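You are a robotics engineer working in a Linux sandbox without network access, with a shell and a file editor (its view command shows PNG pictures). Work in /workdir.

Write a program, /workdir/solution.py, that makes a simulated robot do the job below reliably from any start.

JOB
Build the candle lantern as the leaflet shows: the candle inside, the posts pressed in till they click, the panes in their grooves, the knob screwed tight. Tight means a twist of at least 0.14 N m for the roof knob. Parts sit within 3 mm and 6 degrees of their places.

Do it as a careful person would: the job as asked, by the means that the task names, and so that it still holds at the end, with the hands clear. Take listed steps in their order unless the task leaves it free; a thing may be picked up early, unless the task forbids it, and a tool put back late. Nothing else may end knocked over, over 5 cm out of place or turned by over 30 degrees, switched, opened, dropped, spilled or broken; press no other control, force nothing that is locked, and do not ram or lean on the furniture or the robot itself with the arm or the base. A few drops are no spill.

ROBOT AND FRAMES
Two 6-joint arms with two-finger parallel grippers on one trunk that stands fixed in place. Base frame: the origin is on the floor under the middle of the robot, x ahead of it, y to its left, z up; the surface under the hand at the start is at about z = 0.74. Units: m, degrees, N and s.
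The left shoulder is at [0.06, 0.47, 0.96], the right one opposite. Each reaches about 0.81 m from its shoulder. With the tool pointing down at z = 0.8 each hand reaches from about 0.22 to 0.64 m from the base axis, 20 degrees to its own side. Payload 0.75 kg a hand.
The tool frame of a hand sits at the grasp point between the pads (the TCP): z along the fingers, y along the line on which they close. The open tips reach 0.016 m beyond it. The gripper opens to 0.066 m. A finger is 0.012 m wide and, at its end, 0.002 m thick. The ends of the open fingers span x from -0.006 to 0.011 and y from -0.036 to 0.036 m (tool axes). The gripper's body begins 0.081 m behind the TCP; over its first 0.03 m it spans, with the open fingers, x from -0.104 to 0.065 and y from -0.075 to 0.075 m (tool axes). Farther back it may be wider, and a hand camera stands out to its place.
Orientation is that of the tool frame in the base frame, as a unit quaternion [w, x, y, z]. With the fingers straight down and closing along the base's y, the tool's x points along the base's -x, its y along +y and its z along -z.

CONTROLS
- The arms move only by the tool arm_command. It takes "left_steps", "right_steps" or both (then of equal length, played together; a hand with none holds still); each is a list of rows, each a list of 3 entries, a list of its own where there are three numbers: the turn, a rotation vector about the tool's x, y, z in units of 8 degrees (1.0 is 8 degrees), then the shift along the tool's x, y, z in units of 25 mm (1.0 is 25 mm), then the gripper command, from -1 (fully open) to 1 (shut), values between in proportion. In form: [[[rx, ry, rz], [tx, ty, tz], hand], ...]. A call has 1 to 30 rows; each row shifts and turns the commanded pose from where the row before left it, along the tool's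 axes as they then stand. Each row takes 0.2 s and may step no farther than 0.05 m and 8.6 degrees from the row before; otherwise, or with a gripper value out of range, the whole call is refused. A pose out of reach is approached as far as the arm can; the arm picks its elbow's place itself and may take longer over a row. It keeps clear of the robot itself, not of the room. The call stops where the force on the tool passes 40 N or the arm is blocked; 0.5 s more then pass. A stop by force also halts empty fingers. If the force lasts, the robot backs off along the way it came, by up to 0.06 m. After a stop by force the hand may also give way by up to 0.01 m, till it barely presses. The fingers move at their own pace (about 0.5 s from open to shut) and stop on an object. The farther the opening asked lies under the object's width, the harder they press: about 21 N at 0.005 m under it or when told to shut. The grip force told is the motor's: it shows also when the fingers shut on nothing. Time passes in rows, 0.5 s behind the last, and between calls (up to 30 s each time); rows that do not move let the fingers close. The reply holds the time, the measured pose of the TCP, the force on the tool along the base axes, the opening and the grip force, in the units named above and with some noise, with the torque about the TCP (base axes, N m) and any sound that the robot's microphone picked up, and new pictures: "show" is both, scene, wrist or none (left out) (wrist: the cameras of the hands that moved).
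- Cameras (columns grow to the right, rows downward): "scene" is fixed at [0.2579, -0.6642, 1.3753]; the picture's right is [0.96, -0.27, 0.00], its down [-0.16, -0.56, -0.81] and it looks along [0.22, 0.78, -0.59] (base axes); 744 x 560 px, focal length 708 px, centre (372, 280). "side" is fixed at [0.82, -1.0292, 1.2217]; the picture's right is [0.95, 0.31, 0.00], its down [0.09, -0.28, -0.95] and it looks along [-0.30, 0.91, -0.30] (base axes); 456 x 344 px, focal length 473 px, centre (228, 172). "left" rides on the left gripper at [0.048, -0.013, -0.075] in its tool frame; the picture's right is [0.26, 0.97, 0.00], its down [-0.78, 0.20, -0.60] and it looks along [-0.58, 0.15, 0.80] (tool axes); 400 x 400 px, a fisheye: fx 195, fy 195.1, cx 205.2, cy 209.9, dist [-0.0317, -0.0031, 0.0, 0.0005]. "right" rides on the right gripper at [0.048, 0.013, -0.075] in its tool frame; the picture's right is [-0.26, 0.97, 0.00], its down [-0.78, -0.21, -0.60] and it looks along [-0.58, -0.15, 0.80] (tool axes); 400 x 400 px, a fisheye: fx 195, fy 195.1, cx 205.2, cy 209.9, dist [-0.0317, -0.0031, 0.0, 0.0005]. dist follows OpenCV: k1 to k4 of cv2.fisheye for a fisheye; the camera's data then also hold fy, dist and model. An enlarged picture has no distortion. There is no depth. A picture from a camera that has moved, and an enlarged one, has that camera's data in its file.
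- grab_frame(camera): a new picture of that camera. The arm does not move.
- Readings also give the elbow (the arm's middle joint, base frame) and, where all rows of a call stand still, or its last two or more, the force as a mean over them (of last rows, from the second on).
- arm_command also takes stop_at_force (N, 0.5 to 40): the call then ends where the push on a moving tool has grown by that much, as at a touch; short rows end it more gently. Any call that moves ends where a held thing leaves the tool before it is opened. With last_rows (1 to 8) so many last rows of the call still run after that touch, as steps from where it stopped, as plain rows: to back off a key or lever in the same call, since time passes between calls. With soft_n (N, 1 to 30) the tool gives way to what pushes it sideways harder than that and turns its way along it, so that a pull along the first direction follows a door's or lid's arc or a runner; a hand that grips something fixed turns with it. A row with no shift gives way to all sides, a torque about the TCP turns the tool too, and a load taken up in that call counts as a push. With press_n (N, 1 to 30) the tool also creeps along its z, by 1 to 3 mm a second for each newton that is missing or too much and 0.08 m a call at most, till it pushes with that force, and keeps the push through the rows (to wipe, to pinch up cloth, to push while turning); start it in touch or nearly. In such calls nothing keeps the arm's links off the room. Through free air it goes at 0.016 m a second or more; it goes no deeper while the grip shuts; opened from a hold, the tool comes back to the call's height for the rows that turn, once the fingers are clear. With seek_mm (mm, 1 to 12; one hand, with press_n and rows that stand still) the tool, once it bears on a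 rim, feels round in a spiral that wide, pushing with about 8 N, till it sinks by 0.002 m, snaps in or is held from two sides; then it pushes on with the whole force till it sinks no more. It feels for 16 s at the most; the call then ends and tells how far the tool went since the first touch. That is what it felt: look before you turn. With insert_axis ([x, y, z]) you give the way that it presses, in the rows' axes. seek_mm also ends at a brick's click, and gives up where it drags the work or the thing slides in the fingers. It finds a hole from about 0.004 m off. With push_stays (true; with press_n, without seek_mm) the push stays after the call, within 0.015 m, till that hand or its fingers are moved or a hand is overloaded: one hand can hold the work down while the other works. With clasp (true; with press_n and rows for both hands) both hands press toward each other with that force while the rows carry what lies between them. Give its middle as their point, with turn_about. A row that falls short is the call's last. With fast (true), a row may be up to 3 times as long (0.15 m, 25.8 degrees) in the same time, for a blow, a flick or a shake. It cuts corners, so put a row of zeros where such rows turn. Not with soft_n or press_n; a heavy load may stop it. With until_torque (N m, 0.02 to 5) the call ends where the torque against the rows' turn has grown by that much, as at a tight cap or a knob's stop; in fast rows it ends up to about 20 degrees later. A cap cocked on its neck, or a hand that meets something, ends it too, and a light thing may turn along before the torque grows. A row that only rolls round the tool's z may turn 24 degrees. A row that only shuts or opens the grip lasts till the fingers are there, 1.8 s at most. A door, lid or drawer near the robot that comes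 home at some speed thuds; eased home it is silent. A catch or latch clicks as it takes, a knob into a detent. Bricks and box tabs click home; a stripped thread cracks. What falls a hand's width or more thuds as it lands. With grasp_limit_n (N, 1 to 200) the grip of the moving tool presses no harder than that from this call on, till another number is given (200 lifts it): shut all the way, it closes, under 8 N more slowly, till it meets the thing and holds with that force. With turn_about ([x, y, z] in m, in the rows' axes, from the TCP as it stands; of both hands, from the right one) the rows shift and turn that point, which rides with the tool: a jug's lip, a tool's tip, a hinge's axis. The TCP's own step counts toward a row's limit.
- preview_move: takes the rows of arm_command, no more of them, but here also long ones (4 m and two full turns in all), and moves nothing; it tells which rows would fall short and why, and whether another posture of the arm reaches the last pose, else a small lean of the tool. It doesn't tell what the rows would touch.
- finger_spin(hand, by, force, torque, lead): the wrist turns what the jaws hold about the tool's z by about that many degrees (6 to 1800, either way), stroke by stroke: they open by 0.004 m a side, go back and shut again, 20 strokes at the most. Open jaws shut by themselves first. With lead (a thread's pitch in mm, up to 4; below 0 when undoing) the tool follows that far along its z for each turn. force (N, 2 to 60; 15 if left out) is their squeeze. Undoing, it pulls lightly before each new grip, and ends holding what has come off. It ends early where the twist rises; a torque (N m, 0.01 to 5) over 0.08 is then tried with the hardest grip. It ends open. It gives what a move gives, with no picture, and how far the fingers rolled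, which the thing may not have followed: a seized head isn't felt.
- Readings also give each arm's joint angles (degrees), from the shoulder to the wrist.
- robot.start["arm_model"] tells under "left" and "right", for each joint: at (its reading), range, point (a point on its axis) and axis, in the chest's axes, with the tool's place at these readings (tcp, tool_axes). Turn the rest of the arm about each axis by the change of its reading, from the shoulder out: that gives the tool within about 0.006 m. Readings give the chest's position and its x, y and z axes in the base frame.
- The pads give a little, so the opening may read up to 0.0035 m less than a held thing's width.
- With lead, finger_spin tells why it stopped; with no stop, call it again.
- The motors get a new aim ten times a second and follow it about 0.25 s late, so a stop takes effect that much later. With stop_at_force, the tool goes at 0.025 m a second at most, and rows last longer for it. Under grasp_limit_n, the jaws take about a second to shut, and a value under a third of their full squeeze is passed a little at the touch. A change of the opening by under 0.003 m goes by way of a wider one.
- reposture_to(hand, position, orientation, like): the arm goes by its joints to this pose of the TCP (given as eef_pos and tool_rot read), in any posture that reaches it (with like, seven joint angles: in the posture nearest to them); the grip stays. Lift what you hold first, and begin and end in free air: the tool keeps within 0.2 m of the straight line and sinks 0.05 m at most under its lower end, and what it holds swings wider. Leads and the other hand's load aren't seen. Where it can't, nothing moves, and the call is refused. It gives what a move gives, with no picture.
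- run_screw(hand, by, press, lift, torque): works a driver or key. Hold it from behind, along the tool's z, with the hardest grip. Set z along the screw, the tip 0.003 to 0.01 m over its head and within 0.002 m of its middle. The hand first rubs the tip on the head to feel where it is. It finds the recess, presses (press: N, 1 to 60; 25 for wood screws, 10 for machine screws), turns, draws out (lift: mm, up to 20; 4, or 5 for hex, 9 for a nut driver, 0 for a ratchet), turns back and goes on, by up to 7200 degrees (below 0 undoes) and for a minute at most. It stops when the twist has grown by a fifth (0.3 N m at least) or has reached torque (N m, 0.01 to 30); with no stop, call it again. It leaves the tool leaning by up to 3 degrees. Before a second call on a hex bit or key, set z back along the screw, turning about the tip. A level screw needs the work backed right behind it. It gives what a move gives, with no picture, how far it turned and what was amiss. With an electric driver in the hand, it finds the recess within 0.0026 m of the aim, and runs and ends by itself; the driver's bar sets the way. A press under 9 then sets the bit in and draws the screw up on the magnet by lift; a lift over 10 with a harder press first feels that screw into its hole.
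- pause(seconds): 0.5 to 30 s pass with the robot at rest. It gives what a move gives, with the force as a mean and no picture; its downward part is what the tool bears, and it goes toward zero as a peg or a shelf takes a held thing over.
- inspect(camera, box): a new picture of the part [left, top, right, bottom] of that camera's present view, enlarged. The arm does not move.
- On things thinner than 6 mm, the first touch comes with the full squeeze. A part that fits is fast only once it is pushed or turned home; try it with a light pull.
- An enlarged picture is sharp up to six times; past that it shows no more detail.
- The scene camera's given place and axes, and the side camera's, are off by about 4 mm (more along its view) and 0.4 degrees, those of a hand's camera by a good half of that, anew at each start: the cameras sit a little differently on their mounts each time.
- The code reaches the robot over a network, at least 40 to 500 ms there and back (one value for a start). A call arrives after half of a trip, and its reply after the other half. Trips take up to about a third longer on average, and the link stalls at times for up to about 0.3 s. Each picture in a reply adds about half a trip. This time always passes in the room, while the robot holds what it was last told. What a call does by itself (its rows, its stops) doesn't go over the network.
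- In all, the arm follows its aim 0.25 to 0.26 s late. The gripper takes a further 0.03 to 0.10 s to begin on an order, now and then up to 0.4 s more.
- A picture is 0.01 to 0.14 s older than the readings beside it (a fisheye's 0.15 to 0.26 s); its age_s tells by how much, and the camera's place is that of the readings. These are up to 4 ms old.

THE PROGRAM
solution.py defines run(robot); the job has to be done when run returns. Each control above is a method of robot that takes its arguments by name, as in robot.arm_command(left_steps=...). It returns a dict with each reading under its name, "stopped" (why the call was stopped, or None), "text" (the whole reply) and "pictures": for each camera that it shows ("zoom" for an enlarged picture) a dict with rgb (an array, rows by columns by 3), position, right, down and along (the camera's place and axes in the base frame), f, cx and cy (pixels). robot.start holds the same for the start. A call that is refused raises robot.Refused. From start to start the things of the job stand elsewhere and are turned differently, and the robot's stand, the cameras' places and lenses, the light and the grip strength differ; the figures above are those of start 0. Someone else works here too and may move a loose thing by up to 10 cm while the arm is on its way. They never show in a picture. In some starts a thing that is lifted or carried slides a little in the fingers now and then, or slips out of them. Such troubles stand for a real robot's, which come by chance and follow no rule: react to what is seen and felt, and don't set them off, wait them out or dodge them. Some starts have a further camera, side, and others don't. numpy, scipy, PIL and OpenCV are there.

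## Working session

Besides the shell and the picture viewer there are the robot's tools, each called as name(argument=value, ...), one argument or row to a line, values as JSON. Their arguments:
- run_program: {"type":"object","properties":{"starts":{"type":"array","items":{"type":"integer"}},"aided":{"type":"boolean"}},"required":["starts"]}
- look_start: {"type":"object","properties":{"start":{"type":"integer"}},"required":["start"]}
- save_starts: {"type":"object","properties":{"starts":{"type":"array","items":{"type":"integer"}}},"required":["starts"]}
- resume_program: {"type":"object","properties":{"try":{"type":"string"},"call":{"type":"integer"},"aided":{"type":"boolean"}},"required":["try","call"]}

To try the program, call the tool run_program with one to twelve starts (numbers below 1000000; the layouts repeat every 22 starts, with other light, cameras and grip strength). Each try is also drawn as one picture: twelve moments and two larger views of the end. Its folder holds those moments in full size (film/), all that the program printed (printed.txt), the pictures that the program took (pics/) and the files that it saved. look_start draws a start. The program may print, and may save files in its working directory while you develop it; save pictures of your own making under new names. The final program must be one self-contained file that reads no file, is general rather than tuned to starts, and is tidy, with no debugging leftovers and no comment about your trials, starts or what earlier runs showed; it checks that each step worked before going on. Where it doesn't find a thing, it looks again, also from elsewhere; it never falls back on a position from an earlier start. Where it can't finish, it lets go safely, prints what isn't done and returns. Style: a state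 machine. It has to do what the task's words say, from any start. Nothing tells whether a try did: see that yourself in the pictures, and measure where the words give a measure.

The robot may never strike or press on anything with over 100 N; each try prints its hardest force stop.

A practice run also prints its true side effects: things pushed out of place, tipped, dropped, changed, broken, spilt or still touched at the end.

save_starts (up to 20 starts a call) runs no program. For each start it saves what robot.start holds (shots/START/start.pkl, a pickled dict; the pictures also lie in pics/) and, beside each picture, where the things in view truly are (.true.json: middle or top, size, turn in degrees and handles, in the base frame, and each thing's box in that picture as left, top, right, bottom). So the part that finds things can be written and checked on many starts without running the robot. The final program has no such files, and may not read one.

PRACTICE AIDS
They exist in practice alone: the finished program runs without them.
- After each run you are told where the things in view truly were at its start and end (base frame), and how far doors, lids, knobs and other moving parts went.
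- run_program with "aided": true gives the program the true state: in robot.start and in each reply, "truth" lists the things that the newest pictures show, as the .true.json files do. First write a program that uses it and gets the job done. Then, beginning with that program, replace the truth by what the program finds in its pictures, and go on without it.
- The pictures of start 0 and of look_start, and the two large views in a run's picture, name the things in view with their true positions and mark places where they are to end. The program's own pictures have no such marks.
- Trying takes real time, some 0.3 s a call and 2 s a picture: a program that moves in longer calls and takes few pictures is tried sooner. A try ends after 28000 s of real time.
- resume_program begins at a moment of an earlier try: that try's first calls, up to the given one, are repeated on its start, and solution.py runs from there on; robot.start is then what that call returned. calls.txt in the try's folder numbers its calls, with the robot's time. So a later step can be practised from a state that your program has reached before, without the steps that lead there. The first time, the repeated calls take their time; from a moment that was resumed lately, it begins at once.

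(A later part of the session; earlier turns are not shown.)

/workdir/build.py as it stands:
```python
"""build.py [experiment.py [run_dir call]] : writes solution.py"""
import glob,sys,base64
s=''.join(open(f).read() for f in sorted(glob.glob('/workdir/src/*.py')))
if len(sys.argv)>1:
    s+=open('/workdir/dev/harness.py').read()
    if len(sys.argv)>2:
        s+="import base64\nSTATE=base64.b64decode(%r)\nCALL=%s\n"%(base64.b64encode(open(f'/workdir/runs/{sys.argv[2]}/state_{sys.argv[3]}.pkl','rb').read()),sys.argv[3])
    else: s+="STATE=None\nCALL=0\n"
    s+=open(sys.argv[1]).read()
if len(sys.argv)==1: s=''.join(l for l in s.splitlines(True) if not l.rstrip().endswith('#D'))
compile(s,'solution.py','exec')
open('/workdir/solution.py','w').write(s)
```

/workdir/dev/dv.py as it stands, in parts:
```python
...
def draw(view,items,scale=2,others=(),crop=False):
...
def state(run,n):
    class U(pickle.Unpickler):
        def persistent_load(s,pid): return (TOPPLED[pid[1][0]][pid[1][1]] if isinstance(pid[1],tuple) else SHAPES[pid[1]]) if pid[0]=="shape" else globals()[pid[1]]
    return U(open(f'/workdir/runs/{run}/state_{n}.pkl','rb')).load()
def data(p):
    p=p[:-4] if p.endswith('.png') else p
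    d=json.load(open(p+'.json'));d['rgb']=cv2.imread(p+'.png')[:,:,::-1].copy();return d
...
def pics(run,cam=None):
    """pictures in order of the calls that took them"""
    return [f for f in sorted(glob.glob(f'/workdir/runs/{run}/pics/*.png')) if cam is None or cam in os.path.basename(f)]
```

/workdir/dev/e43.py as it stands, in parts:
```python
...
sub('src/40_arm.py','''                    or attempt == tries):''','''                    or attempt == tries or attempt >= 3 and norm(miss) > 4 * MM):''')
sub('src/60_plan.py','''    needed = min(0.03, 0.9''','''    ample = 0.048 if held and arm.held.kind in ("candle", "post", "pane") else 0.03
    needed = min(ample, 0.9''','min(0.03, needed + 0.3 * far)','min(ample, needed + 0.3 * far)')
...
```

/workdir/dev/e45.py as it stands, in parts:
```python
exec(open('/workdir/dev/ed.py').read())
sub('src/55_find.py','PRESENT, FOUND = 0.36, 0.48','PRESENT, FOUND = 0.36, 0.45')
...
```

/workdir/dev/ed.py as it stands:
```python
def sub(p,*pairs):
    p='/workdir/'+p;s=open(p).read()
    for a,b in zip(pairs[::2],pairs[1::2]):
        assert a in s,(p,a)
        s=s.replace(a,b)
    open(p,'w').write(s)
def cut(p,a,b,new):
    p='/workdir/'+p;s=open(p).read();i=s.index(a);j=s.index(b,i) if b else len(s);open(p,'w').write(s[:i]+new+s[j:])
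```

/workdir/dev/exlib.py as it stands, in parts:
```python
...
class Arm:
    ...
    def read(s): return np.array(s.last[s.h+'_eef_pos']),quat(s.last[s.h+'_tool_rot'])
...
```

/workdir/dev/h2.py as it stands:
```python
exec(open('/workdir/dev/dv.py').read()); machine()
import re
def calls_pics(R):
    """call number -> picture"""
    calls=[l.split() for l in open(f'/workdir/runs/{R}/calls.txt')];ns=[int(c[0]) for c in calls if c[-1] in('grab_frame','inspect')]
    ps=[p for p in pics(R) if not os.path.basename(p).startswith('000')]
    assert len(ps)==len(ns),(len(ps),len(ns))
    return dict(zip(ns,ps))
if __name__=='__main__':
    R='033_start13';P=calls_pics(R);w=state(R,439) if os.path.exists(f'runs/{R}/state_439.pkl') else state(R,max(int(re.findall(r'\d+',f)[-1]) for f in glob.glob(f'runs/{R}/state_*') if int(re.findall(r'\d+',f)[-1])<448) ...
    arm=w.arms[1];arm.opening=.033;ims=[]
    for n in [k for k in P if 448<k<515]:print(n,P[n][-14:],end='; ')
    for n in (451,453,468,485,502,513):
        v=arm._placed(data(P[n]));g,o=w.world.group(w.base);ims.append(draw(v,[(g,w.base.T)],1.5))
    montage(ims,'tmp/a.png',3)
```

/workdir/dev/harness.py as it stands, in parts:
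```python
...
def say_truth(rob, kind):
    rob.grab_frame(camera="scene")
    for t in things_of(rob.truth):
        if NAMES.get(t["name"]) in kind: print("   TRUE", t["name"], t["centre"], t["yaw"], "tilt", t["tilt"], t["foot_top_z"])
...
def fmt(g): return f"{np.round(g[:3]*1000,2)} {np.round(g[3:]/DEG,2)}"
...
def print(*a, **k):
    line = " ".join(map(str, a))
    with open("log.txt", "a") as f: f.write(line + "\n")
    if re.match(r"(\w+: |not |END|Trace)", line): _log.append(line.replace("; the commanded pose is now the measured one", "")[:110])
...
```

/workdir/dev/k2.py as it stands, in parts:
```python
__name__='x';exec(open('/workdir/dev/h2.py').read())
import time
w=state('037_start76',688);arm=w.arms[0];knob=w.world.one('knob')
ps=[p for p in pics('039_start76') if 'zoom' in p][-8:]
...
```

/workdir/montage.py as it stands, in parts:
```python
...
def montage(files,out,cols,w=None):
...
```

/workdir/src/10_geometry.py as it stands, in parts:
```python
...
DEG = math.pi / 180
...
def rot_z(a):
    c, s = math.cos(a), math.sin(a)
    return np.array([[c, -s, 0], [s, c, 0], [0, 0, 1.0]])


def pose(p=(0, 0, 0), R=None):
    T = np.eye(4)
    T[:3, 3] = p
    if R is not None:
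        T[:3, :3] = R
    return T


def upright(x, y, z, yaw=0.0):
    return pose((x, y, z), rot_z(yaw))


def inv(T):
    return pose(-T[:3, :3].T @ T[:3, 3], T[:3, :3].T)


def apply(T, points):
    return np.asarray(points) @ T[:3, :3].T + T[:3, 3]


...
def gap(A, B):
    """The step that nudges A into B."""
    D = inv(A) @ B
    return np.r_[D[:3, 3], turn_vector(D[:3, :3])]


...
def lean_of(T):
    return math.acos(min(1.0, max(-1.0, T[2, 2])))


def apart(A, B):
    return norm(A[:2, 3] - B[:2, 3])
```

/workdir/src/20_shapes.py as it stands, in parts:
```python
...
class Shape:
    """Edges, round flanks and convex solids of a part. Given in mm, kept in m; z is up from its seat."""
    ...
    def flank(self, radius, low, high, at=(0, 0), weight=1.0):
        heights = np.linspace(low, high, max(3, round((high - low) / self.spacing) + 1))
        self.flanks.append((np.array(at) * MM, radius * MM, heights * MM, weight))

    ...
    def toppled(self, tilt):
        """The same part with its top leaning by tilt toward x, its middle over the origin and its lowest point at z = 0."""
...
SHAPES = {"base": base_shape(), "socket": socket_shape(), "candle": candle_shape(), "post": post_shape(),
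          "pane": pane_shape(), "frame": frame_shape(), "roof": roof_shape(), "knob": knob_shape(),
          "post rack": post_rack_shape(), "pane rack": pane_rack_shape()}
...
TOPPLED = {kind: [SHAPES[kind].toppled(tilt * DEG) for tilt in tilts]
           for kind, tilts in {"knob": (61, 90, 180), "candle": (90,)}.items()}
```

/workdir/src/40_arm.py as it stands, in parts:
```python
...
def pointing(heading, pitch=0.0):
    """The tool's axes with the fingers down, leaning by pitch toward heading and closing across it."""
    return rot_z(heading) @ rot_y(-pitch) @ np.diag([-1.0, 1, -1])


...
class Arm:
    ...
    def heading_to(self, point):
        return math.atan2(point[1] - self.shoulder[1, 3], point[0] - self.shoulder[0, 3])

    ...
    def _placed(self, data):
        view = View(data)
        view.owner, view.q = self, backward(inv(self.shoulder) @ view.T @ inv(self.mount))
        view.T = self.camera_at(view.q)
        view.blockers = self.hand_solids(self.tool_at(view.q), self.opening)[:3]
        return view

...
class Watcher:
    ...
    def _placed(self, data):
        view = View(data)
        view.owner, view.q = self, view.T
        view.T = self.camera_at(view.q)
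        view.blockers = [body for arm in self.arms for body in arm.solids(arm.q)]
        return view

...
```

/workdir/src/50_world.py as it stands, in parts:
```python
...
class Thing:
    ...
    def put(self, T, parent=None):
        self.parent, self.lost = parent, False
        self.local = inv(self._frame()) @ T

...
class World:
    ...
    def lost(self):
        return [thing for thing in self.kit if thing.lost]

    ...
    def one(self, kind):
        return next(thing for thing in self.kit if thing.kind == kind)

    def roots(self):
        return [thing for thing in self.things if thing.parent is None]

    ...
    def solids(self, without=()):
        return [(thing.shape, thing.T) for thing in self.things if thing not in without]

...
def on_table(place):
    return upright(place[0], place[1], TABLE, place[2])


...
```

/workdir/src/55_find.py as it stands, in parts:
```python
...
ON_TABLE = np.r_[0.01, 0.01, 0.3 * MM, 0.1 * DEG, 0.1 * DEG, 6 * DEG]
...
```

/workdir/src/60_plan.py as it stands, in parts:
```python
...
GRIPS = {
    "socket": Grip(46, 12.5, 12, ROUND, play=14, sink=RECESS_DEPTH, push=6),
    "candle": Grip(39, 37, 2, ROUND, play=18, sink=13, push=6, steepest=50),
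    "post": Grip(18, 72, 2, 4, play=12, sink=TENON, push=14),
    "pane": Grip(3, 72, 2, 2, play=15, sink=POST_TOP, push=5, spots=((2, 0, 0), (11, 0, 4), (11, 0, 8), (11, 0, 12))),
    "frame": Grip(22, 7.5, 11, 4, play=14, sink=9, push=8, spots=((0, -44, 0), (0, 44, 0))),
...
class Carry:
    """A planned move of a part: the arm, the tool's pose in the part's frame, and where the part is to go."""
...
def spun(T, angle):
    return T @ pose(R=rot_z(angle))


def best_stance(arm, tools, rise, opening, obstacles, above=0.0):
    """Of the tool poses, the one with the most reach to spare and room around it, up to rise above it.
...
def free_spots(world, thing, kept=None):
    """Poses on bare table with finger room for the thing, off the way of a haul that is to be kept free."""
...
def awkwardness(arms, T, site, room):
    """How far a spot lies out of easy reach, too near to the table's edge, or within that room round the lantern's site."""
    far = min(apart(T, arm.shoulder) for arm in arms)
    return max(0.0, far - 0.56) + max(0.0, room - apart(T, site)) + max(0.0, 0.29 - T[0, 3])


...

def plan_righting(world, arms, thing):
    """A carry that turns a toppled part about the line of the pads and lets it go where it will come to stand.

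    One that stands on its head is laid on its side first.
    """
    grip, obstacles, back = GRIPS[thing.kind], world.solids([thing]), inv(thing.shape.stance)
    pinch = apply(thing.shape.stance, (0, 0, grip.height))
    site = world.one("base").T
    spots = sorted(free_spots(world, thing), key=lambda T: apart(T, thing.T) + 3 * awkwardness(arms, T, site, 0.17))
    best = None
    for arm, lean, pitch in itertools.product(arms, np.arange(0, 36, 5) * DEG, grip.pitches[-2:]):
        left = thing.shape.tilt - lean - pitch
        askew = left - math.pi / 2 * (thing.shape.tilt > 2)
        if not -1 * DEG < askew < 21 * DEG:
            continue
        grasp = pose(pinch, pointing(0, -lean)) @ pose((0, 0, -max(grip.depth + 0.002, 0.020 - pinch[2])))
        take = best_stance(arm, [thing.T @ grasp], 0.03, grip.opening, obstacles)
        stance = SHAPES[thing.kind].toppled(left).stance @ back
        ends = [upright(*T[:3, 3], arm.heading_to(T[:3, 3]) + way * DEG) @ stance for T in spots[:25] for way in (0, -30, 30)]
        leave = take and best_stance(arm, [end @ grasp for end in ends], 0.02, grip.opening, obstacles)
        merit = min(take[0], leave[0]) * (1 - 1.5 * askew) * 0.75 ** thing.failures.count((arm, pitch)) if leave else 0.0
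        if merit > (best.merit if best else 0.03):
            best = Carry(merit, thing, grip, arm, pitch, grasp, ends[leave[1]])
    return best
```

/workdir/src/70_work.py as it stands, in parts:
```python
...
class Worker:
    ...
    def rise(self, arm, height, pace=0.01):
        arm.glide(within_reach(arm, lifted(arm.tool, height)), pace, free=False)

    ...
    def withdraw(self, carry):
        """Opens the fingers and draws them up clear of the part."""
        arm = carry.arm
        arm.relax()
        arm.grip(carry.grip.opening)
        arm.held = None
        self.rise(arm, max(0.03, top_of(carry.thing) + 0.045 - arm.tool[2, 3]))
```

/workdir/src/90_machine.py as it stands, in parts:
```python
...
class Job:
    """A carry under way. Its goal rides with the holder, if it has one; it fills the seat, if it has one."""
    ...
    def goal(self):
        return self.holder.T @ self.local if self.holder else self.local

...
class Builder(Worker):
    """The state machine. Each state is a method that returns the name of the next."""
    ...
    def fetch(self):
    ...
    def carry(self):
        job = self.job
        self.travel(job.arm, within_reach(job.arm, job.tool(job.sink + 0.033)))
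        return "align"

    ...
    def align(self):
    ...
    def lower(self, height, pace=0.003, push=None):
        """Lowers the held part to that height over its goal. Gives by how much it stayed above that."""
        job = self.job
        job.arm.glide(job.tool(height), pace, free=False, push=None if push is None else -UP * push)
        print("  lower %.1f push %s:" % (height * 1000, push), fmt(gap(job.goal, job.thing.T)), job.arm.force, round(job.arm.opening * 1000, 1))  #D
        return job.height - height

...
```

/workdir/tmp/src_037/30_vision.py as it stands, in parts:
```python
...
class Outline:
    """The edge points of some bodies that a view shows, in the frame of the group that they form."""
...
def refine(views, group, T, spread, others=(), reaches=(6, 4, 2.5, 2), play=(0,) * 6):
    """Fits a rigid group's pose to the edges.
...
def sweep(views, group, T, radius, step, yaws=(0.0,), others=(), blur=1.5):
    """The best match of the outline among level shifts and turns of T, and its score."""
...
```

```bash
cd /workdir && cat > tmp/e.py <<'EOF'
exec(open('/workdir/dev/ed.py').read())
cut('src/60_plan.py','def plan_righting',None,'''def plan_righting(world, arms, thing):
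    """A carry that turns a toppled part about the line of the pads and lets it go where it will come to stand.

    One that stands on its head is laid on its side first.
    """
    grip, obstacles, site = GRIPS[thing.kind], world.solids([thing]), world.one("base").T
    pinch = apply(thing.shape.stance, (0, 0, grip.height))
    spots = sorted(free_spots(world, thing), key=lambda T: apart(T, thing.T) + 3 * awkwardness(arms, T, site, 0.17))
    best = None
    for arm, lean, pitch in itertools.product(arms, np.arange(0, 36, 5) * DEG, grip.pitches[-3:]):
        left = thing.shape.tilt - lean - pitch
        askew = left - math.pi / 2 * (thing.shape.tilt > 2)
        grasp = pose(pinch, pointing(0, -lean)) @ pose((0, 0, -max(grip.depth + 0.002, 0.020 - pinch[2])))
        take = -1 * DEG < askew < 21 * DEG and best_stance(arm, [thing.T @ grasp], 0.03, grip.opening, obstacles)
        stance = SHAPES[thing.kind].toppled(left).stance @ inv(thing.shape.stance)
        for first in range(0, len(spots) if take else 0, 20):
            liking = (1 - askew) * (1 - first / 300) * 0.75 ** thing.failures.count((arm, pitch))
            if take[0] * liking <= (best.merit if best else 0.03):
                break
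            ends = [upright(*T[:3, 3], arm.heading_to(T[:3, 3]) + way * DEG) @ stance
                    for T in spots[first:first + 20:2] for way in (0, -25, 25, -50, 50)]
            leave = best_stance(arm, [end @ grasp for end in ends], 0.02, grip.opening, obstacles,
                                (best.merit if best else 0.03) / liking)
            if leave:
                best = Carry(min(take[0], leave[0]) * liking, thing, grip, arm, pitch, grasp, ends[leave[1]])
    return best
''')
EOF
python3 tmp/e.py; cat > dev/k3.py <<'EOF'
__name__='x';exec(open('/workdir/dev/h2.py').read())
import time
rng=np.random.default_rng(1)
for R,kind,idx in (('037_start76','knob',-1),('037_start80','knob',-3),('037_start80','candle',0),('037_start77','candle',1)):
    ns=sorted(int(re.findall(r'\d+',f)[-1]) for f in glob.glob(f'runs/{R}/state_*'));w=state(R,ns[idx]);th=w.world.one(kind);th.put(th.T);th.failures=[]
    for s in TOPPLED[kind]:
        th.shape=s;sp=[T for T in free_spots(w.world,th) if min(apart(T,a.shoulder) for a in w.arms)<0.66];out=[];t0=time.time()
        for k in range(14):
            T=sp[rng.integers(len(sp))];th.put(spun(T,rng.uniform(0,7)));c=plan_righting(w.world,w.arms,th)
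            far=min(apart(T,a.shoulder) for a in w.arms)
            out.append(f"{far:.2f}:"+(f"{c.merit:.2f}{c.arm.name[0]}/{c.pitch/DEG:.0f}/{lean_of(c.goal@s.stance)/DEG:.0f}/{apart(c.goal,T)*100:.0f}" if c else 'NONE'))
        print(R,kind,round(s.tilt/DEG),' '.join(out),'%.1fs'%((time.time()-t0)/14))
EOF
python3 dev/k3.py
```

```text
037_start76 knob 61 0.65:NONE 0.61:NONE 0.51:0.92l/30/1/4 0.24:NONE 0.65:0.40r/30/1/8 0.55:0.92l/30/1/3 0.49:0.92r/30/1/3 0.46:0.33r/40/1/6 0.49:0.80l/40/6/5 0.41:0.34r/50/11/6 0.40:0.86r/40/1/5 0.54:0.65r/40/11/4 0.30:0.81l/30/1/9 0.56:0.66r/40/1/2 0.2s
037_start76 knob 90 0.35:0.15r/50/20/7 0.41:0.64r/40/15/4 0.38:0.56l/40/20/5 0.32:NONE 0.44:0.55l/50/10/7 0.40:0.65r/40/15/7 0.63:NONE 0.66:0.57r/50/5/9 0.57:0.61r/40/15/8 0.57:NONE 0.44:NONE 0.53:0.65r/40/15/5 0.60:0.53r/50/15/4 0.35:0.63r/40/15/6 0.2s
037_start76 knob 180 0.63:NONE 0.65:0.53r/50/95/9 0.64:NONE 0.61:0.22r/50/95/5 0.62:0.59r/50/95/7 0.55:0.36r/50/105/2 0.45:0.53l/50/100/7 0.27:0.51l/40/110/10 0.56:0.38r/50/110/1 0.49:0.67r/40/105/5 0.64:NONE 0.39:0.64l/40/105/5 0.65:NONE 0.39:NONE 0.1s
037_start80 knob 61 0.57:0.56r/50/11/1 0.54:0.87l/40/1/4 0.57:0.92r/30/1/2 0.64:NONE 0.42:0.84l/40/1/7 0.34:0.69l/30/1/6 0.51:0.77r/40/6/4 0.22:0.16l/50/11/9 0.58:0.39l/50/11/1 0.44:0.87r/40/1/6 0.24:0.76l/40/1/12 0.53:0.69l/40/6/6 0.65:NONE 0.52:0.74r/40/11/5 0.2s
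037_start80 knob 90 0.42:0.62l/40/15/5 0.53:0.59l/50/5/6 0.47:0.16r/50/20/9 0.38:NONE 0.49:0.44r/50/5/6 0.27:0.57l/40/15/7 0.64:0.49r/50/10/6 0.34:0.63r/40/15/8 0.29:0.51l/40/20/15 0.34:NONE 0.44:0.57r/40/20/6 0.51:0.51l/50/15/6 0.50:0.35l/50/20/5 0.40:0.65l/40/15/5 0.1s
037_start80 knob 180 0.40:0.64r/40/105/5 0.54:0.16r/50/105/6 0.38:NONE 0.56:0.26l/50/100/1 0.64:0.61r/50/95/7 0.43:0.58r/50/95/4 0.42:0.49r/50/105/5 0.31:0.35l/50/110/13 0.40:0.64r/40/105/4 0.47:0.25r/50/110/8 0.41:0.57r/40/110/4 0.56:NONE 0.59:NONE 0.42:NONE 0.1s
037_start80 candle 90 0.55:0.57l/50/10/7 0.53:0.58l/50/20/4 0.53:NONE 0.48:0.18l/50/20/7 0.52:0.44r/50/20/4 0.49:0.75l/50/5/6 0.36:0.33l/50/10/6 0.54:NONE 0.51:0.52l/50/20/6 0.32:0.70l/50/5/9 0.52:0.50l/50/10/2 0.43:0.70l/50/10/6 0.32:0.10l/50/20/5 0.47:0.80l/50/5/6 0.1s
037_start77 candle 90 0.35:0.35l/50/10/6 0.42:0.77l/50/5/5 0.39:NONE 0.51:0.58l/50/20/5 0.48:0.60l/50/15/6 0.24:NONE 0.26:NONE 0.47:0.67l/50/10/3 0.39:NONE 0.58:NONE 0.35:0.77r/50/5/16 0.46:0.27l/50/5/8 0.25:NONE 0.37:NONE 0.0s
```

```bash
cd /workdir && cat > tmp/e.py <<'EOF'
exec(open('/workdir/dev/ed.py').read())
cut('src/60_plan.py','def plan_righting',None,'''def plan_righting(world, arms, thing):
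    """A carry that turns a toppled part about the line of the pads and lets it go where it will come to stand.

    One that stands on its head is laid on its side first; one that lies awkwardly is first laid down elsewhere.
    """
    grip, obstacles, site, tilt = GRIPS[thing.kind], world.solids([thing]), world.one("base").T, thing.shape.tilt
    pinch, rest = apply(thing.shape.stance, (0, 0, grip.height)), math.pi / 2 * (tilt > 2)
    spots = sorted(free_spots(world, thing), key=lambda T: apart(T, thing.T) + 3 * awkwardness(arms, T, site, 0.17))
    best = Carry(0.01, thing, grip, None, None, None, None)
    for (left, liking), arm, lean, roll in itertools.product(
            ((rest, 1.0), (rest + 10 * DEG, 0.9), (rest + 20 * DEG, 0.6), (tilt, 0.1)),
            arms, np.arange(-40, 51, 10) * DEG, (0, math.pi)):
        grasp = pose(pinch, pointing(0, -lean) @ rot_z(roll)) @ pose((0, 0, -max(grip.depth + 0.002, 0.020 - pinch[2])))
        take = abs(tilt - lean - left) < 52 * DEG and best_stance(arm, [thing.T @ grasp], 0.03, grip.opening, obstacles)
        stance = SHAPES[thing.kind].toppled(left).stance @ inv(thing.shape.stance)
        for first in range(0, len(spots) if take else 0, 20):
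            share = liking * (1 - first / 300) * 0.75 ** thing.failures.count((arm, lean))
            ends = [upright(*T[:3, 3], arm.heading_to(T[:3, 3]) + way * DEG) @ stance
                    for T in spots[first:first + 20:2] for way in (0, -25, 25, -50, 50)]
            if take[0] * share <= best.merit:
                break
            leave = best_stance(arm, [end @ grasp for end in ends], 0.02, grip.opening, obstacles, best.merit / share)
            if leave:
                best = Carry(min(take[0], leave[0]) * share, thing, grip, arm, lean, grasp, ends[leave[1]])
    return best if best.arm else None
''')
EOF
python3 tmp/e.py; cat > dev/k3.py <<'EOF'
__name__='x';exec(open('/workdir/dev/h2.py').read())
import time
rng=np.random.default_rng(1)
for R,kind,idx in (('037_start76','knob',-1),('037_start80','knob',-3),('037_start80','candle',0),('037_start77','candle',1)):
    ns=sorted(int(re.findall(r'\d+',f)[-1]) for f in glob.glob(f'runs/{R}/state_*'));w=state(R,ns[idx]);th=w.world.one(kind);th.put(th.T);th.failures=[]
    for s in TOPPLED[kind]:
        th.shape=s;sp=[T for T in free_spots(w.world,th) if min(apart(T,a.shoulder) for a in w.arms)<0.66];out=[];t0=time.time()
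        for k in range(14):
            T=sp[rng.integers(len(sp))];th.shape=s;th.put(spun(T,rng.uniform(0,7)));o=f"{min(apart(T,a.shoulder) for a in w.arms):.2f}:"
            for step in range(5):
                c=plan_righting(w.world,w.arms,th)
                if not c: o+='NONE';break
                P=c.goal@th.shape.stance;L=lean_of(P)/DEG;o+=f"{c.merit:.2f}{c.arm.name[0]}{c.pitch/DEG:.0f}>{L:.0f},"
                if L<25: break
                if abs(L-th.shape.tilt/DEG)>1: Y=math.atan2(P[1,2],P[0,2]);th.shape=TOPPLED[kind][1];th.put(on_table((*P[:2,3],Y)))
                else: th.put(c.goal)
            out.append(o)
        print(R,kind,round(s.tilt/DEG),' '.join(out),'%.1fs'%((time.time()-t0)/14))
EOF
python3 dev/k3.py
```

```text
037_start76 knob 61 0.65:0.08r-30>61,0.52r0>10, 0.61:0.33r-10>20, 0.51:0.97l40>0, 0.24:0.46l0>20, 0.65:0.53r40>0, 0.55:0.96l20>0, 0.49:0.93r30>0, 0.46:0.89r10>10, 0.49:0.81l10>10, 0.41:0.38r0>10, 0.40:0.87r30>0, 0.54:0.72r10>10, 0.30:0.85l30>0, 0.56:0.67r20>0, 0.4s
037_start76 knob 90 0.35:0.38r30>20, 0.41:0.78r40>10, 0.38:0.57l30>10, 0.32:0.10l-40>90,0.50l30>10, 0.44:0.60l30>10, 0.40:0.79r40>10, 0.63:0.06r-40>90,0.10r-20>90,0.10r-20>90,0.10r-10>90,0.34r20>20, 0.66:0.65r40>10, 0.57:0.75r40>10, 0.57:0.10l-20>90,0.10l-20>90,0.10l-20>90,0.10l-20>90,0.10l-20>90, 0.44:0.10r-40>90,0.58r30>10, 0.53:0.74r40>10, 0.60:0.55r30>10, 0.35:0.77r40>10, 0.5s
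037_start76 knob 180 0.63:0.08r-20>180,0.10r-20>180,0.10r-20>180,0.10r-20>180,0.10r-20>180, 0.65:0.62r40>90,0.10r-10>90,0.43r20>20, 0.64:NONE 0.61:0.37r30>110,0.43r20>20, 0.62:0.64r40>90,0.10r-10>90,0.43r20>20, 0.55:0.30r20>110,0.10r-10>90,0.38r20>20, 0.45:0.58l30>100,0.41l20>20, 0.27:0.49l30>100,0.58l30>10, 0.56:0.39r30>100,0.10r-10>90,0.34r20>20, 0.49:0.82r40>100,0.36r20>20, 0.64:0.03l-30>180,0.27l20>110,0.10l-20>90,0.10l-20>90,0.10l-20>90, 0.39:0.78l40>100,0.59l30>10, 0.65:0.03l-30>180,0.06l-30>180,0.40l20>110,0.43l20>20, 0.39:0.10r-40>180,0.77r40>100,0.79r40>10, 0.5s
037_start80 knob 61 0.57:0.52r0>10, 0.54:0.98l20>0, 0.57:0.96r40>0, 0.64:0.06r-40>61,0.52r0>10, 0.42:0.88l20>0, 0.34:0.71l30>0, 0.51:0.88r10>10, 0.22:0.19l-10>20, 0.58:0.43l0>10, 0.44:0.89r20>0, 0.24:0.78l30>0, 0.53:0.77l10>10, 0.65:NONE 0.52:0.82r10>10, 0.3s
037_start80 knob 90 0.42:0.78l40>10, 0.53:0.62l30>10, 0.47:0.15r20>20, 0.38:0.09r0>90,0.71r40>10, 0.49:0.59r40>0, 0.27:0.69l40>10, 0.64:0.53r30>10, 0.34:0.77r40>10, 0.29:0.48l30>10, 0.34:0.08r-40>90,0.58r40>10, 0.44:0.59r30>10, 0.51:0.52l30>10, 0.50:0.32l20>20, 0.40:0.79l40>10, 0.3s
037_start80 knob 180 0.40:0.78r40>100,0.74r40>10, 0.54:0.32r30>110,0.31r30>20, 0.38:0.10l-30>180,0.58l30>100,0.60l30>10, 0.56:0.28l30>100,0.10l-20>90,0.10l-10>90,0.10l-10>90,0.10l-10>90, 0.64:0.65r40>100,0.41r20>20, 0.43:0.59r40>90,0.64r40>10, 0.42:0.52r30>110,0.78r40>10, 0.31:0.70l40>100,0.48l30>10, 0.40:0.78r40>100,0.78r40>10, 0.47:0.23r20>110,0.60r30>10, 0.41:0.58r30>100,0.76r40>10, 0.56:0.04l10>180,0.41l20>110,0.36l20>20, 0.59:0.06l-30>180,0.07l-20>180,0.07l-20>180,0.07l-20>180,0.07l-20>180, 0.42:0.04r0>180,0.10r0>180,0.10r0>180,0.10r0>180,0.10r0>180, 0.9s
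037_start80 candle 90 0.55:0.62l30>10, 0.53:0.90l40>0, 0.53:0.55l30>10, 0.48:0.24l20>20, 0.52:0.48r20>20, 0.49:0.80l30>10, 0.36:0.35l30>10, 0.54:0.10l-10>90,0.10l-10>90,0.10l-10>90,0.10l-10>90,0.10l-10>90, 0.51:0.56l40>0, 0.32:0.77l40>10, 0.52:0.54l30>10, 0.43:0.77l30>10, 0.32:0.77l30>10, 0.47:0.87l40>0, 0.2s
037_start77 candle 90 0.35:0.38l30>10, 0.42:0.84l40>0, 0.39:0.54r20>20, 0.51:0.82l30>10, 0.48:0.62l30>10, 0.24:0.58l30>10, 0.26:0.10l-40>90,0.75l40>10, 0.47:0.76l30>10, 0.39:0.54r20>20, 0.58:0.10l-20>90,0.10l-20>90,0.10l-20>90,0.10l-20>90,0.10l-20>90, 0.35:0.82r40>0, 0.46:0.37l40>0, 0.25:0.08l-10>90,0.31l20>20, 0.37:0.06l0>90,0.68l30>10, 0.2s
```

```bash
cd /workdir && cat > tmp/e.py <<'EOF'
exec(open('/workdir/dev/ed.py').read())
sub('src/60_plan.py','''        for first in range(0, len(spots) if take else 0, 20):
''','''        near = [T for T in spots if take and (left < 0.5 or 0.3 < apart(T, arm.shoulder) < 0.5)]
        for first in range(0, len(near), 20):
''','for T in spots[first:first + 20:2]','for T in near[first:first + 20:2]')
EOF
python3 tmp/e.py; python3 dev/k3.py | grep -o -E "[0-9.]+:(([^ ,]+,){4,}|[^ ]*NONE)"
cat > dev/y3.py <<'EOF'
def topple(w, kind, tilt, way):
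    """dev: lay the part down"""
    thing = w.world.one(kind); grip = GRIPS[kind]; obstacles = w.world.solids([thing]); best = None
    pinch = apply(thing.shape.stance, (0, 0, grip.height))
    spots = sorted(free_spots(w.world, thing), key=lambda T: apart(T, thing.T))[:12]
    for arm in w.arms:
        for lean in np.arange(-50, 51, 10) * DEG:
            for roll in (0, math.pi):
                for a in ([0] if thing.shape.tilt else np.arange(0, 360, 20) * DEG):
                    if abs(thing.shape.tilt - lean - tilt) > 52 * DEG: continue
                    grasp = pose(R=rot_z(a)) @ pose(pinch, pointing(0, -lean) @ rot_z(roll)) @ pose((0, 0, -grip.depth - 0.003))
                    take = best_stance(arm, [thing.T @ grasp], 0.03, grip.opening, obstacles, best.merit if best else 0.02)
                    if not take: continue
                    st = SHAPES[kind].toppled(tilt).stance @ inv(thing.shape.stance) @ pose(R=rot_z(-a))
                    ends = [upright(*T[:3, 3], (way + d) * DEG) @ st for T in spots for d in (0, -20, 20)]
                    leave = best_stance(arm, [e @ grasp for e in ends], 0.02, grip.opening, obstacles, best.merit if best else 0.02)
                    if leave: best = Carry(min(take[0], leave[0]), thing, grip, arm, lean, grasp, ends[leave[1]])
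    w.job = Job(best); w.fetch(); w.carry(); w.align(); w.lower(0.0, push=4)
    w.job.thing.put(w.job.goal); w.withdraw(w.job.carry); w.rise(w.job.arm, 0.03)
    thing.put(on_table((*w.job.origin[1][:2, 3], 0)))
    say_truth(w.robot, [kind])
PLAN = [("candle", 90, 200), ("knob", 70, 20), ("candle", 90, 60), ("knob", 90, -100), ("candle", 90, -60)]
def RESUME(w): return "decide"
_decide = Builder.decide
def decide(self):
    if any(t.unsure or t.shape.tilt for t in self.world.roots()): self.job = None; return "examine"
    if self.world.lost(): print("LOST"); return None
    if not PLAN: return None
    kind, tilt, way = PLAN.pop(0); print("#### TOPPLE", kind, tilt, way); self.troubles = 0
    topple(self, kind, tilt * DEG, way)
    return "recover"
Builder.decide = decide
EOF
ls runs/037_start77/state_* | tr '\n' ' '; grep -E "== state|plan|drag " runs/037_start77/log.txt | head -12 | cut -c1-150
```

```text
0.64:NONE
0.65:NONE
0.42:0.04r0>180,0.10r0>180,0.10r0>180,0.10r0>180,0.10r0>180,
runs/037_start77/state_120.pkl runs/037_start77/state_149.pkl runs/037_start77/state_181.pkl runs/037_start77/state_205.pkl runs/037_start77/state_228.pkl runs/037_start77/state_256.pkl runs/037_start77/state_289.pkl runs/037_start77/state_323.pkl runs/037_start77/state_354.pkl runs/037_start77/state_379.pkl runs/037_start77/state_406.pkl runs/037_start77/state_426.pkl runs/037_start77/state_48.pkl runs/037_start77/state_536.pkl runs/037_start77/state_72.pkl runs/037_start77/state_95.pkl == state 48 decide t=158.5 cpu=67
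-- drag #49 t=158.5
  drag base [-88.9804  42.0108   0.    ] merit 0.71 left [-44.9 0.5 37.9] yaw -90.0 lean [ -0.  -19.6]
== state 72 decide t=225.4 cpu=73
  plan socket seat 1.0 left [290.8 61.7 764.5] yaw 0.0 lean [0. 0.] -> [407.9 81.5 784.5] yaw 90.0 lean [0. 0.]
== state 95 decide t=262.6 cpu=74
  plan candle seat 0.78 left [344.3 -67.7 778.9] yaw -70.9 lean [  6.4 -18.5] -> [407.3 81.9 801.9] yaw -22.6 lean [18.1 -7.5]
== state 120 decide t=304.9 cpu=75
  plan post seat 0.91 left [321.9 269.5 834.0] yaw -19.1 lean [ 9.4 -3.2] -> [462.2 53.4 838.0] yaw -72.6 lean [ 3.  -9.5]
== state 149 decide t=355.8 cpu=76
  plan post seat 0.99 left [302.2 212.3 834.0] yaw 0.0 lean [0. 0.] -> [379.4 26.1 838.0] yaw 0.0 lean [0. 0.]
== state 181 decide t=412.1 cpu=76
```

```bash
cd /workdir && python3 build.py dev/y3.py 037_start77 72
```

```text
(no output)
```

resume_program(
  try="037_start77",
  call=72,
  aided=true,
)

```text
start 77: the program ran to its end; ended at 382 s after 74 calls; force stops 0; side effects: none; picture: runs/041_start77/film.png
truly, at the start (base frame, m): lantern base middle [0.497, 0.036, 0.752], turned 17.0 degrees; candle socket middle [0.289, 0.06, 0.748], turned -154.0 degrees; red pillar candle middle [0.343, -0.07, 0.771], turned -114.0 degrees; amber glass pane middle [0.475, 0.251, 0.796], turned -109.0 degrees; amber glass pane middle [0.515, 0.237, 0.796], turned -109.0 degrees; amber glass pane middle [0.553, 0.224, 0.796], turned -109.0 degrees; amber glass pane middle [0.588, 0.212, 0.796], turned -109.0 degrees; top frame middle [0.445, -0.157, 0.746], turned -86.0 degrees; lantern roof middle [0.585, -0.137, 0.772], turned -86.0 degrees; lantern post middle [0.32, 0.267, 0.809], turned -109.0 degrees; lantern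 post middle [0.301, 0.211, 0.809], turned -109.0 degrees; lantern post middle [0.377, 0.247, 0.809], turned -109.0 degrees; lantern post middle [0.357, 0.191, 0.809], turned -109.0 degrees; roof knob middle [0.621, 0.056, 0.751], turned 113.0 degrees; post rack middle [0.339, 0.229, 0.75], turned -109.0 degrees; pane rack middle [0.533, 0.231, 0.752], turned -109.0 degrees
truly, at the end (base frame, m): lantern base middle [0.407, 0.079, 0.752], turned 17.0 degrees; candle socket middle [0.289, 0.06, 0.748], turned -154.0 degrees; red pillar candle middle [0.295, -0.042, 0.771], turned -39.0 degrees; amber glass pane middle [0.475, 0.251, 0.796], turned -109.0 degrees; amber glass pane middle [0.515, 0.237, 0.796], turned -109.0 degrees; amber glass pane middle [0.553, 0.224, 0.796], turned -109.0 degrees; amber glass pane middle [0.588, 0.212, 0.796], turned -109.0 degrees; top frame middle [0.445, -0.157, 0.746], turned -86.0 degrees; lantern roof middle [0.585, -0.137, 0.772], turned -86.0 degrees; lantern post middle [0.32, 0.267, 0.809], turned -109.0 degrees; lantern post middle [0.301, 0.211, 0.809], turned -109.0 degrees; lantern post middle [0.377, 0.247, 0.809], turned -109.0 degrees; lantern post middle [0.357, 0.191, 0.809], turned -109.0 degrees; roof knob middle [0.621, 0.056, 0.751], turned 113.0 degrees; post rack middle [0.339, 0.229, 0.75], turned -109.0 degrees; pane rack middle [0.533, 0.231, 0.752], turned -109.0 degrees
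Traceback (most recent call last):
  File "solution.py", line 2426, in run
    if STATE: rob.n = CALL; w = und
etch(); w.carry(); w.align(); w.lower(0.0, push=4)
            ~~~^^^^^^
  File "solution.py", line 1883, in __init__
    self.carry, self.arm, self.thing = carry, carry.arm, carry.thing
                                              ^^^^^^^^^
AttributeError: 'NoneType' object has no attribute 'arm'
```

```bash
cd /workdir && grep -vE "review|other|settle|hold |slid" runs/041_start77/log.txt | sed 's/np.float64//g; s/ lean \[[^]]*\]//g; s/ 740.[0-9]//g' | cut -c1-170
```

```text
== state 72 decide t=225.6 cpu=0
#### TOPPLE candle 90 200
  plan candle table 0.7 right [344.5 -71.5 780.8] yaw -90.9 -> [351.2 -60.3 762.9] yaw -0.0
  track candle 0.75 0.72 94 [-0.07  0.63  0.02] [0. 0. 0.]
  pinch candle miss [0.1 0.7 0.7] opening 37.4
  lower 0.0 push 4: [ 1.64  0.2  -0.9 ] [-0.08 -0.19 -0.13] [-1.5 -3.7  6.3] 37.4
   TRUE red pillar candle [0.36, -0.062, 0.759] -89.0 tilt 90 [0.733, 0.785]
== state 93 recover t=270.8 cpu=2
  !!TRUTH candle d=17 dz=-7 tilt=90 at [0.36, -0.062, 0.759]
  search candle 0.44/0.39 [232.4 -93.0] yaw -0.0
  search candle 0.74/0.51 [361.4 -60.3 739.8] yaw 0.9
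  seek candle 0.2 627 [1.95 4.4  4.31] [ 4.01  3.28 -0.39]
  seek candle 0.62 538 [ 0.83 -0.49 -0.92] [-0.87 -1.21 15.66]
  find candle [(0.44, None), (0.74, None), (0.24, None), (0.62, None)]
== state 114 decide t=317.0 cpu=13
  !!TRUTH candle d=2 dz=-7 tilt=90 at [0.36, -0.062, 0.759]
-- examine #115 t=317.0
  stance 0 [((0.3), (0.21), 157, '[350.0 -72.5] yaw 1.0'), ((0.2), (0.18), 158, '[345.0 -59.2] yaw 0.9')]
  stance 90 [((0.7), (0.72), 112, '[360.5 -60.9] yaw 0.9'), ((0.69), (0.62), 110, '[359.3 -60.4 739.6] yaw 0.6')]
-- fetch #121 t=336.7
  plan candle table 0.45 right [368.5 -60.7 763.5] yaw 0.9 -> [292.6 -30.4 784.1] yaw 112.2
  track candle 0.72 0.79 110 [ 0.32  0.22 -0.23] [-0.   -0.01 -0.39]
  pinch candle miss [0.7 0.9 1.2] opening 36.3
-- carry #130 t=352.2
-- align #132 t=361.4
-- insert #134 t=363.7
  lower 0.0 push 4: [ 0.36 -0.27 -1.77] [ 0.15 -0.34 -0.05] [-6. -5.  7.] 36.3
-- release #135 t=366.4
== state 138 decide t=371.9 cpu=14
  !!TRUTH candle d=13 dz=0 tilt=180 at [0.295, -0.042, 0.771]
-- examine #139 t=371.9
  stance 0 [((0.86), (0.65), 160, '[296.7 -40.7] yaw 0.0'), ((0.85), (0.72), 162, '[296.9 -40.4 739.9] yaw 2.6')]
  stance 90 [((0.26), (0.31), 94, '[287.9 -28.6] yaw 178.9'), ((0.24), (0.37), 86, '[300.2 -36.3] yaw -10.6')]
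== state 145 decide t=380.7 cpu=14
  !!TRUTH candle d=2 dz=0 tilt=180 at [0.295, -0.042, 0.771]
#### TOPPLE knob 70 20
Traceback (most recent call last):
  File "solution.py", line 2426, in run
    if STATE: rob.n = CALL; w = undump(STATE, rob); w.work(RESUME(w))
                                                    ~~~~~~^^^^^^^^^^^
  File "solution.py", line 1928, in work
    state = getattr(self, state)()
  File "solution.py", line 2464, in decide
    topple(self, kind, tilt * DEG, way)
    ~~~~~~^^^^^^^^^^^^^^^^^^^^^^^^^^^^^
  File "solution.py", line 2452, in topple
    w.job = Job(best); w.fetch(); w.carry(); w.align(); w.lower(0.0, push=4)
            ~~~^^^^^^
  File "solution.py", line 1883, in __init__
    self.carry, self.arm, self.thing = carry, carry.arm, carry.thing
                                              ^^^^^^^^^
AttributeError: 'NoneType' object has no attribute 'arm'
```

```bash
cd /workdir && cat > dev/k4.py <<'EOF'
__name__='x';exec(open('/workdir/dev/h2.py').read())
ps=[p for p in pics('041_start77') if 'zoom' in p][-4:];print(ps)
ims=[cv2.imread(p) for p in ps]+[cv2.imread(f) for f in sorted(glob.glob('runs/041_start77/v*.jpg'))[-4:]]
P=calls_pics('037_start77');n=[k for k in P if k>96 and 'scene' not in P[k]][0];ims.append(cv2.resize(cv2.imread(P[n])[60:260,100:300],(400,400)))
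montage([cv2.resize(i,(400,400)) for i in ims],'tmp/a.png',5)
EOF
python3 dev/k4.py
```

```text
['/workdir/runs/041_start77/pics/144_zoom.png', '/workdir/runs/041_start77/pics/147_zoom.png', '/workdir/runs/041_start77/pics/170_zoom.png', '/workdir/runs/041_start77/pics/173_zoom.png']
```

View /workdir/tmp/a.png

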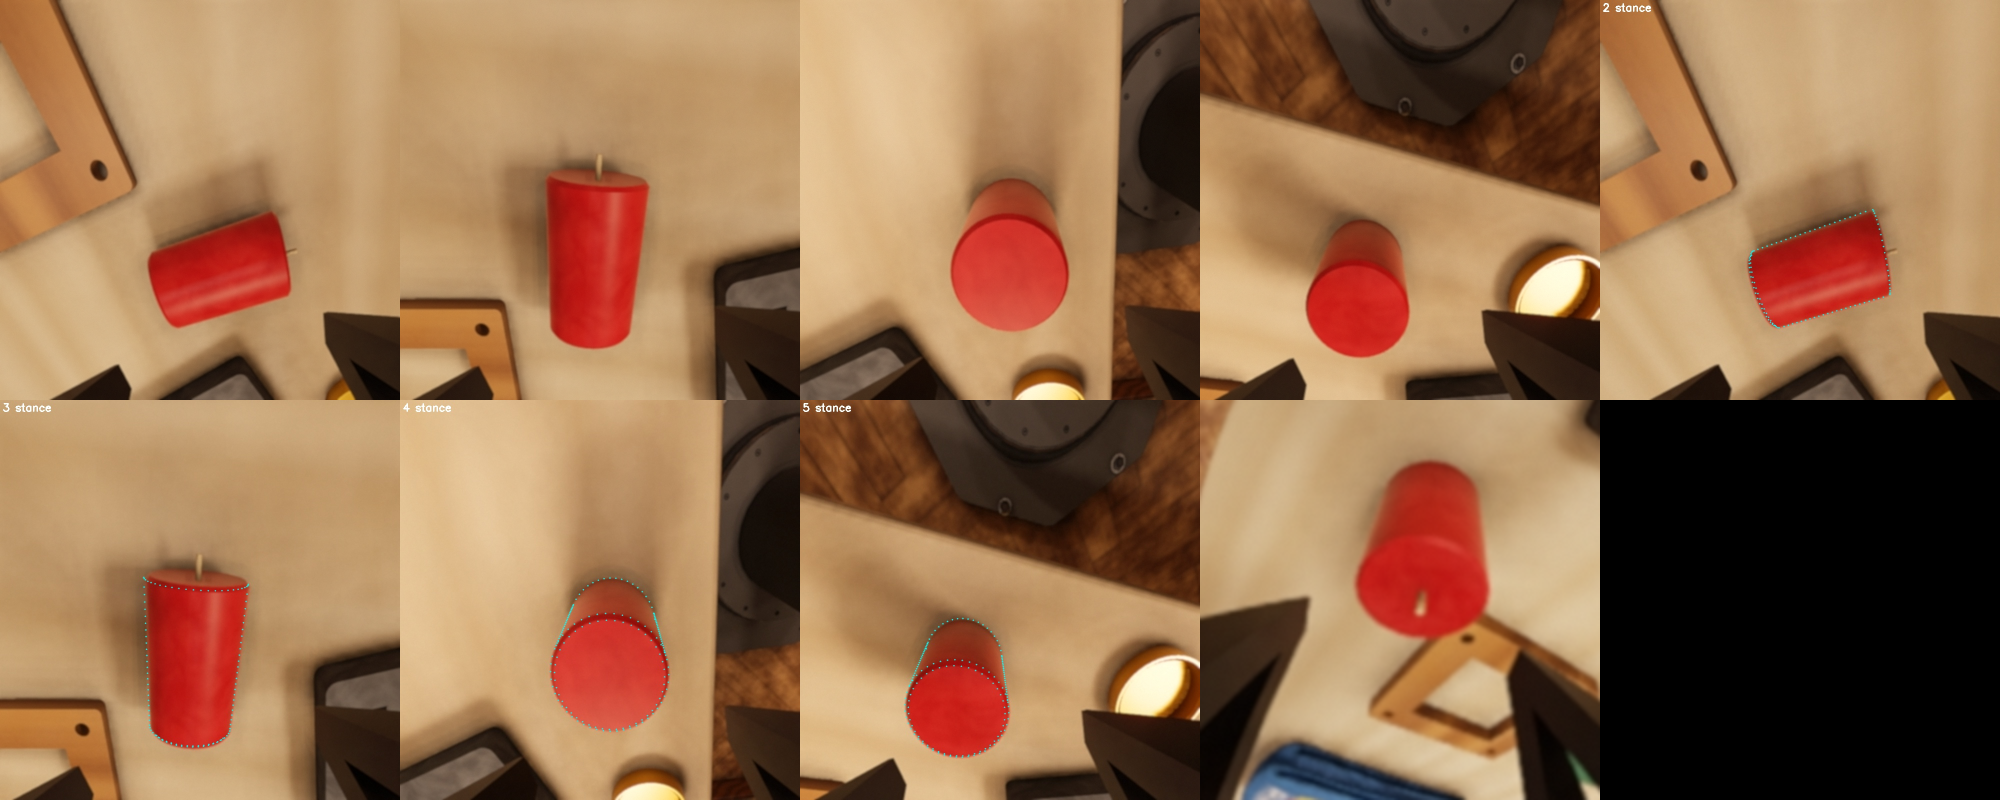

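```bash
cd /workdir && cat > dev/k4.py <<'EOF'
__name__='x';exec(open('/workdir/dev/h2.py').read())
ps=[p for p in pics('041_start77') if 'zoom' in p][-4:-2]
w=state('041_start77',114);arm=w.arms[1];c=w.world.one('candle');s=TOPPLED['candle'][0];ims=[]
for r,lo,hi in ((0.8,63.5,68),(0.7,63.5,69),(1.0,63,68)):
  W=Shape(0.7);W.flank(r,lo,hi)
  for p in ps:
    v=arm._placed(data(p));g=[(s,np.eye(4))];f=refine([v],g,sweep([v],g,c.T,0.006,0.001,blur=2.5)[0],ON_TABLE)
    out=[]
    for a in (0,math.pi):
        T,sc=sweep([v],[(W,s.stance)],spun(f.T,a),0.002,0.0003,others=[(s,f.T)],blur=1);out.append(round(sc,2))
    print(r,out)
    if r==0.8: ims.append(draw(v,[([(W,s.stance)],T)],3,crop=True))
montage([cv2.resize(i,(400,400)) for i in ims],'tmp/a.png',2)
EOF
python3 dev/k4.py
```

```text
0.8 [np.float64(0.34), np.float64(0.44)]
0.8 [np.float64(0.0), np.float64(0.67)]
0.7 [np.float64(0.29), np.float64(0.37)]
0.7 [np.float64(0.0), np.float64(0.54)]
1.0 [np.float64(0.32), np.float64(0.37)]
1.0 [np.float64(0.0), np.float64(0.64)]
```

```bash
cd /workdir && cat >> dev/k4.py <<'EOF'
ims=[];W=Shape(0.7);W.flank(0.8,63.5,68)
for p in ps:
    v=arm._placed(data(p));g=[(s,np.eye(4))];f=refine([v],g,sweep([v],g,c.T,0.006,0.001,blur=2.5)[0],ON_TABLE)
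    for a in (0,math.pi):
        T,sc=sweep([v],[(W,s.stance)],spun(f.T,a),0.002,0.0003,others=[(s,f.T)],blur=1);o=Outline(v,[(W,s.stance)],T,[(s,f.T)]);print(len(o),len(Outline(v,[(W,s.stance)],spun(f.T,a),[(s,f.T)])),fmt(gap(spun(f.T,a),T)))
        ims.append(draw(v,[([(W,s.stance)],T)],6,crop=True))
montage([cv2.resize(i,(300,300)) for i in ims],'tmp/a.png',4)
EOF
python3 dev/k4.py | tail -4
```

```text
2 6 [-2.    0.13  0.  ] [0. 0. 0.]
14 14 [-0.1  0.2 -0. ] [0. 0. 0.]
0 0 [-2.01 -0.48 -0.  ] [0. 0. 0.]
14 14 [-1.9  -0.08  0.  ] [0. 0. 0.]
```

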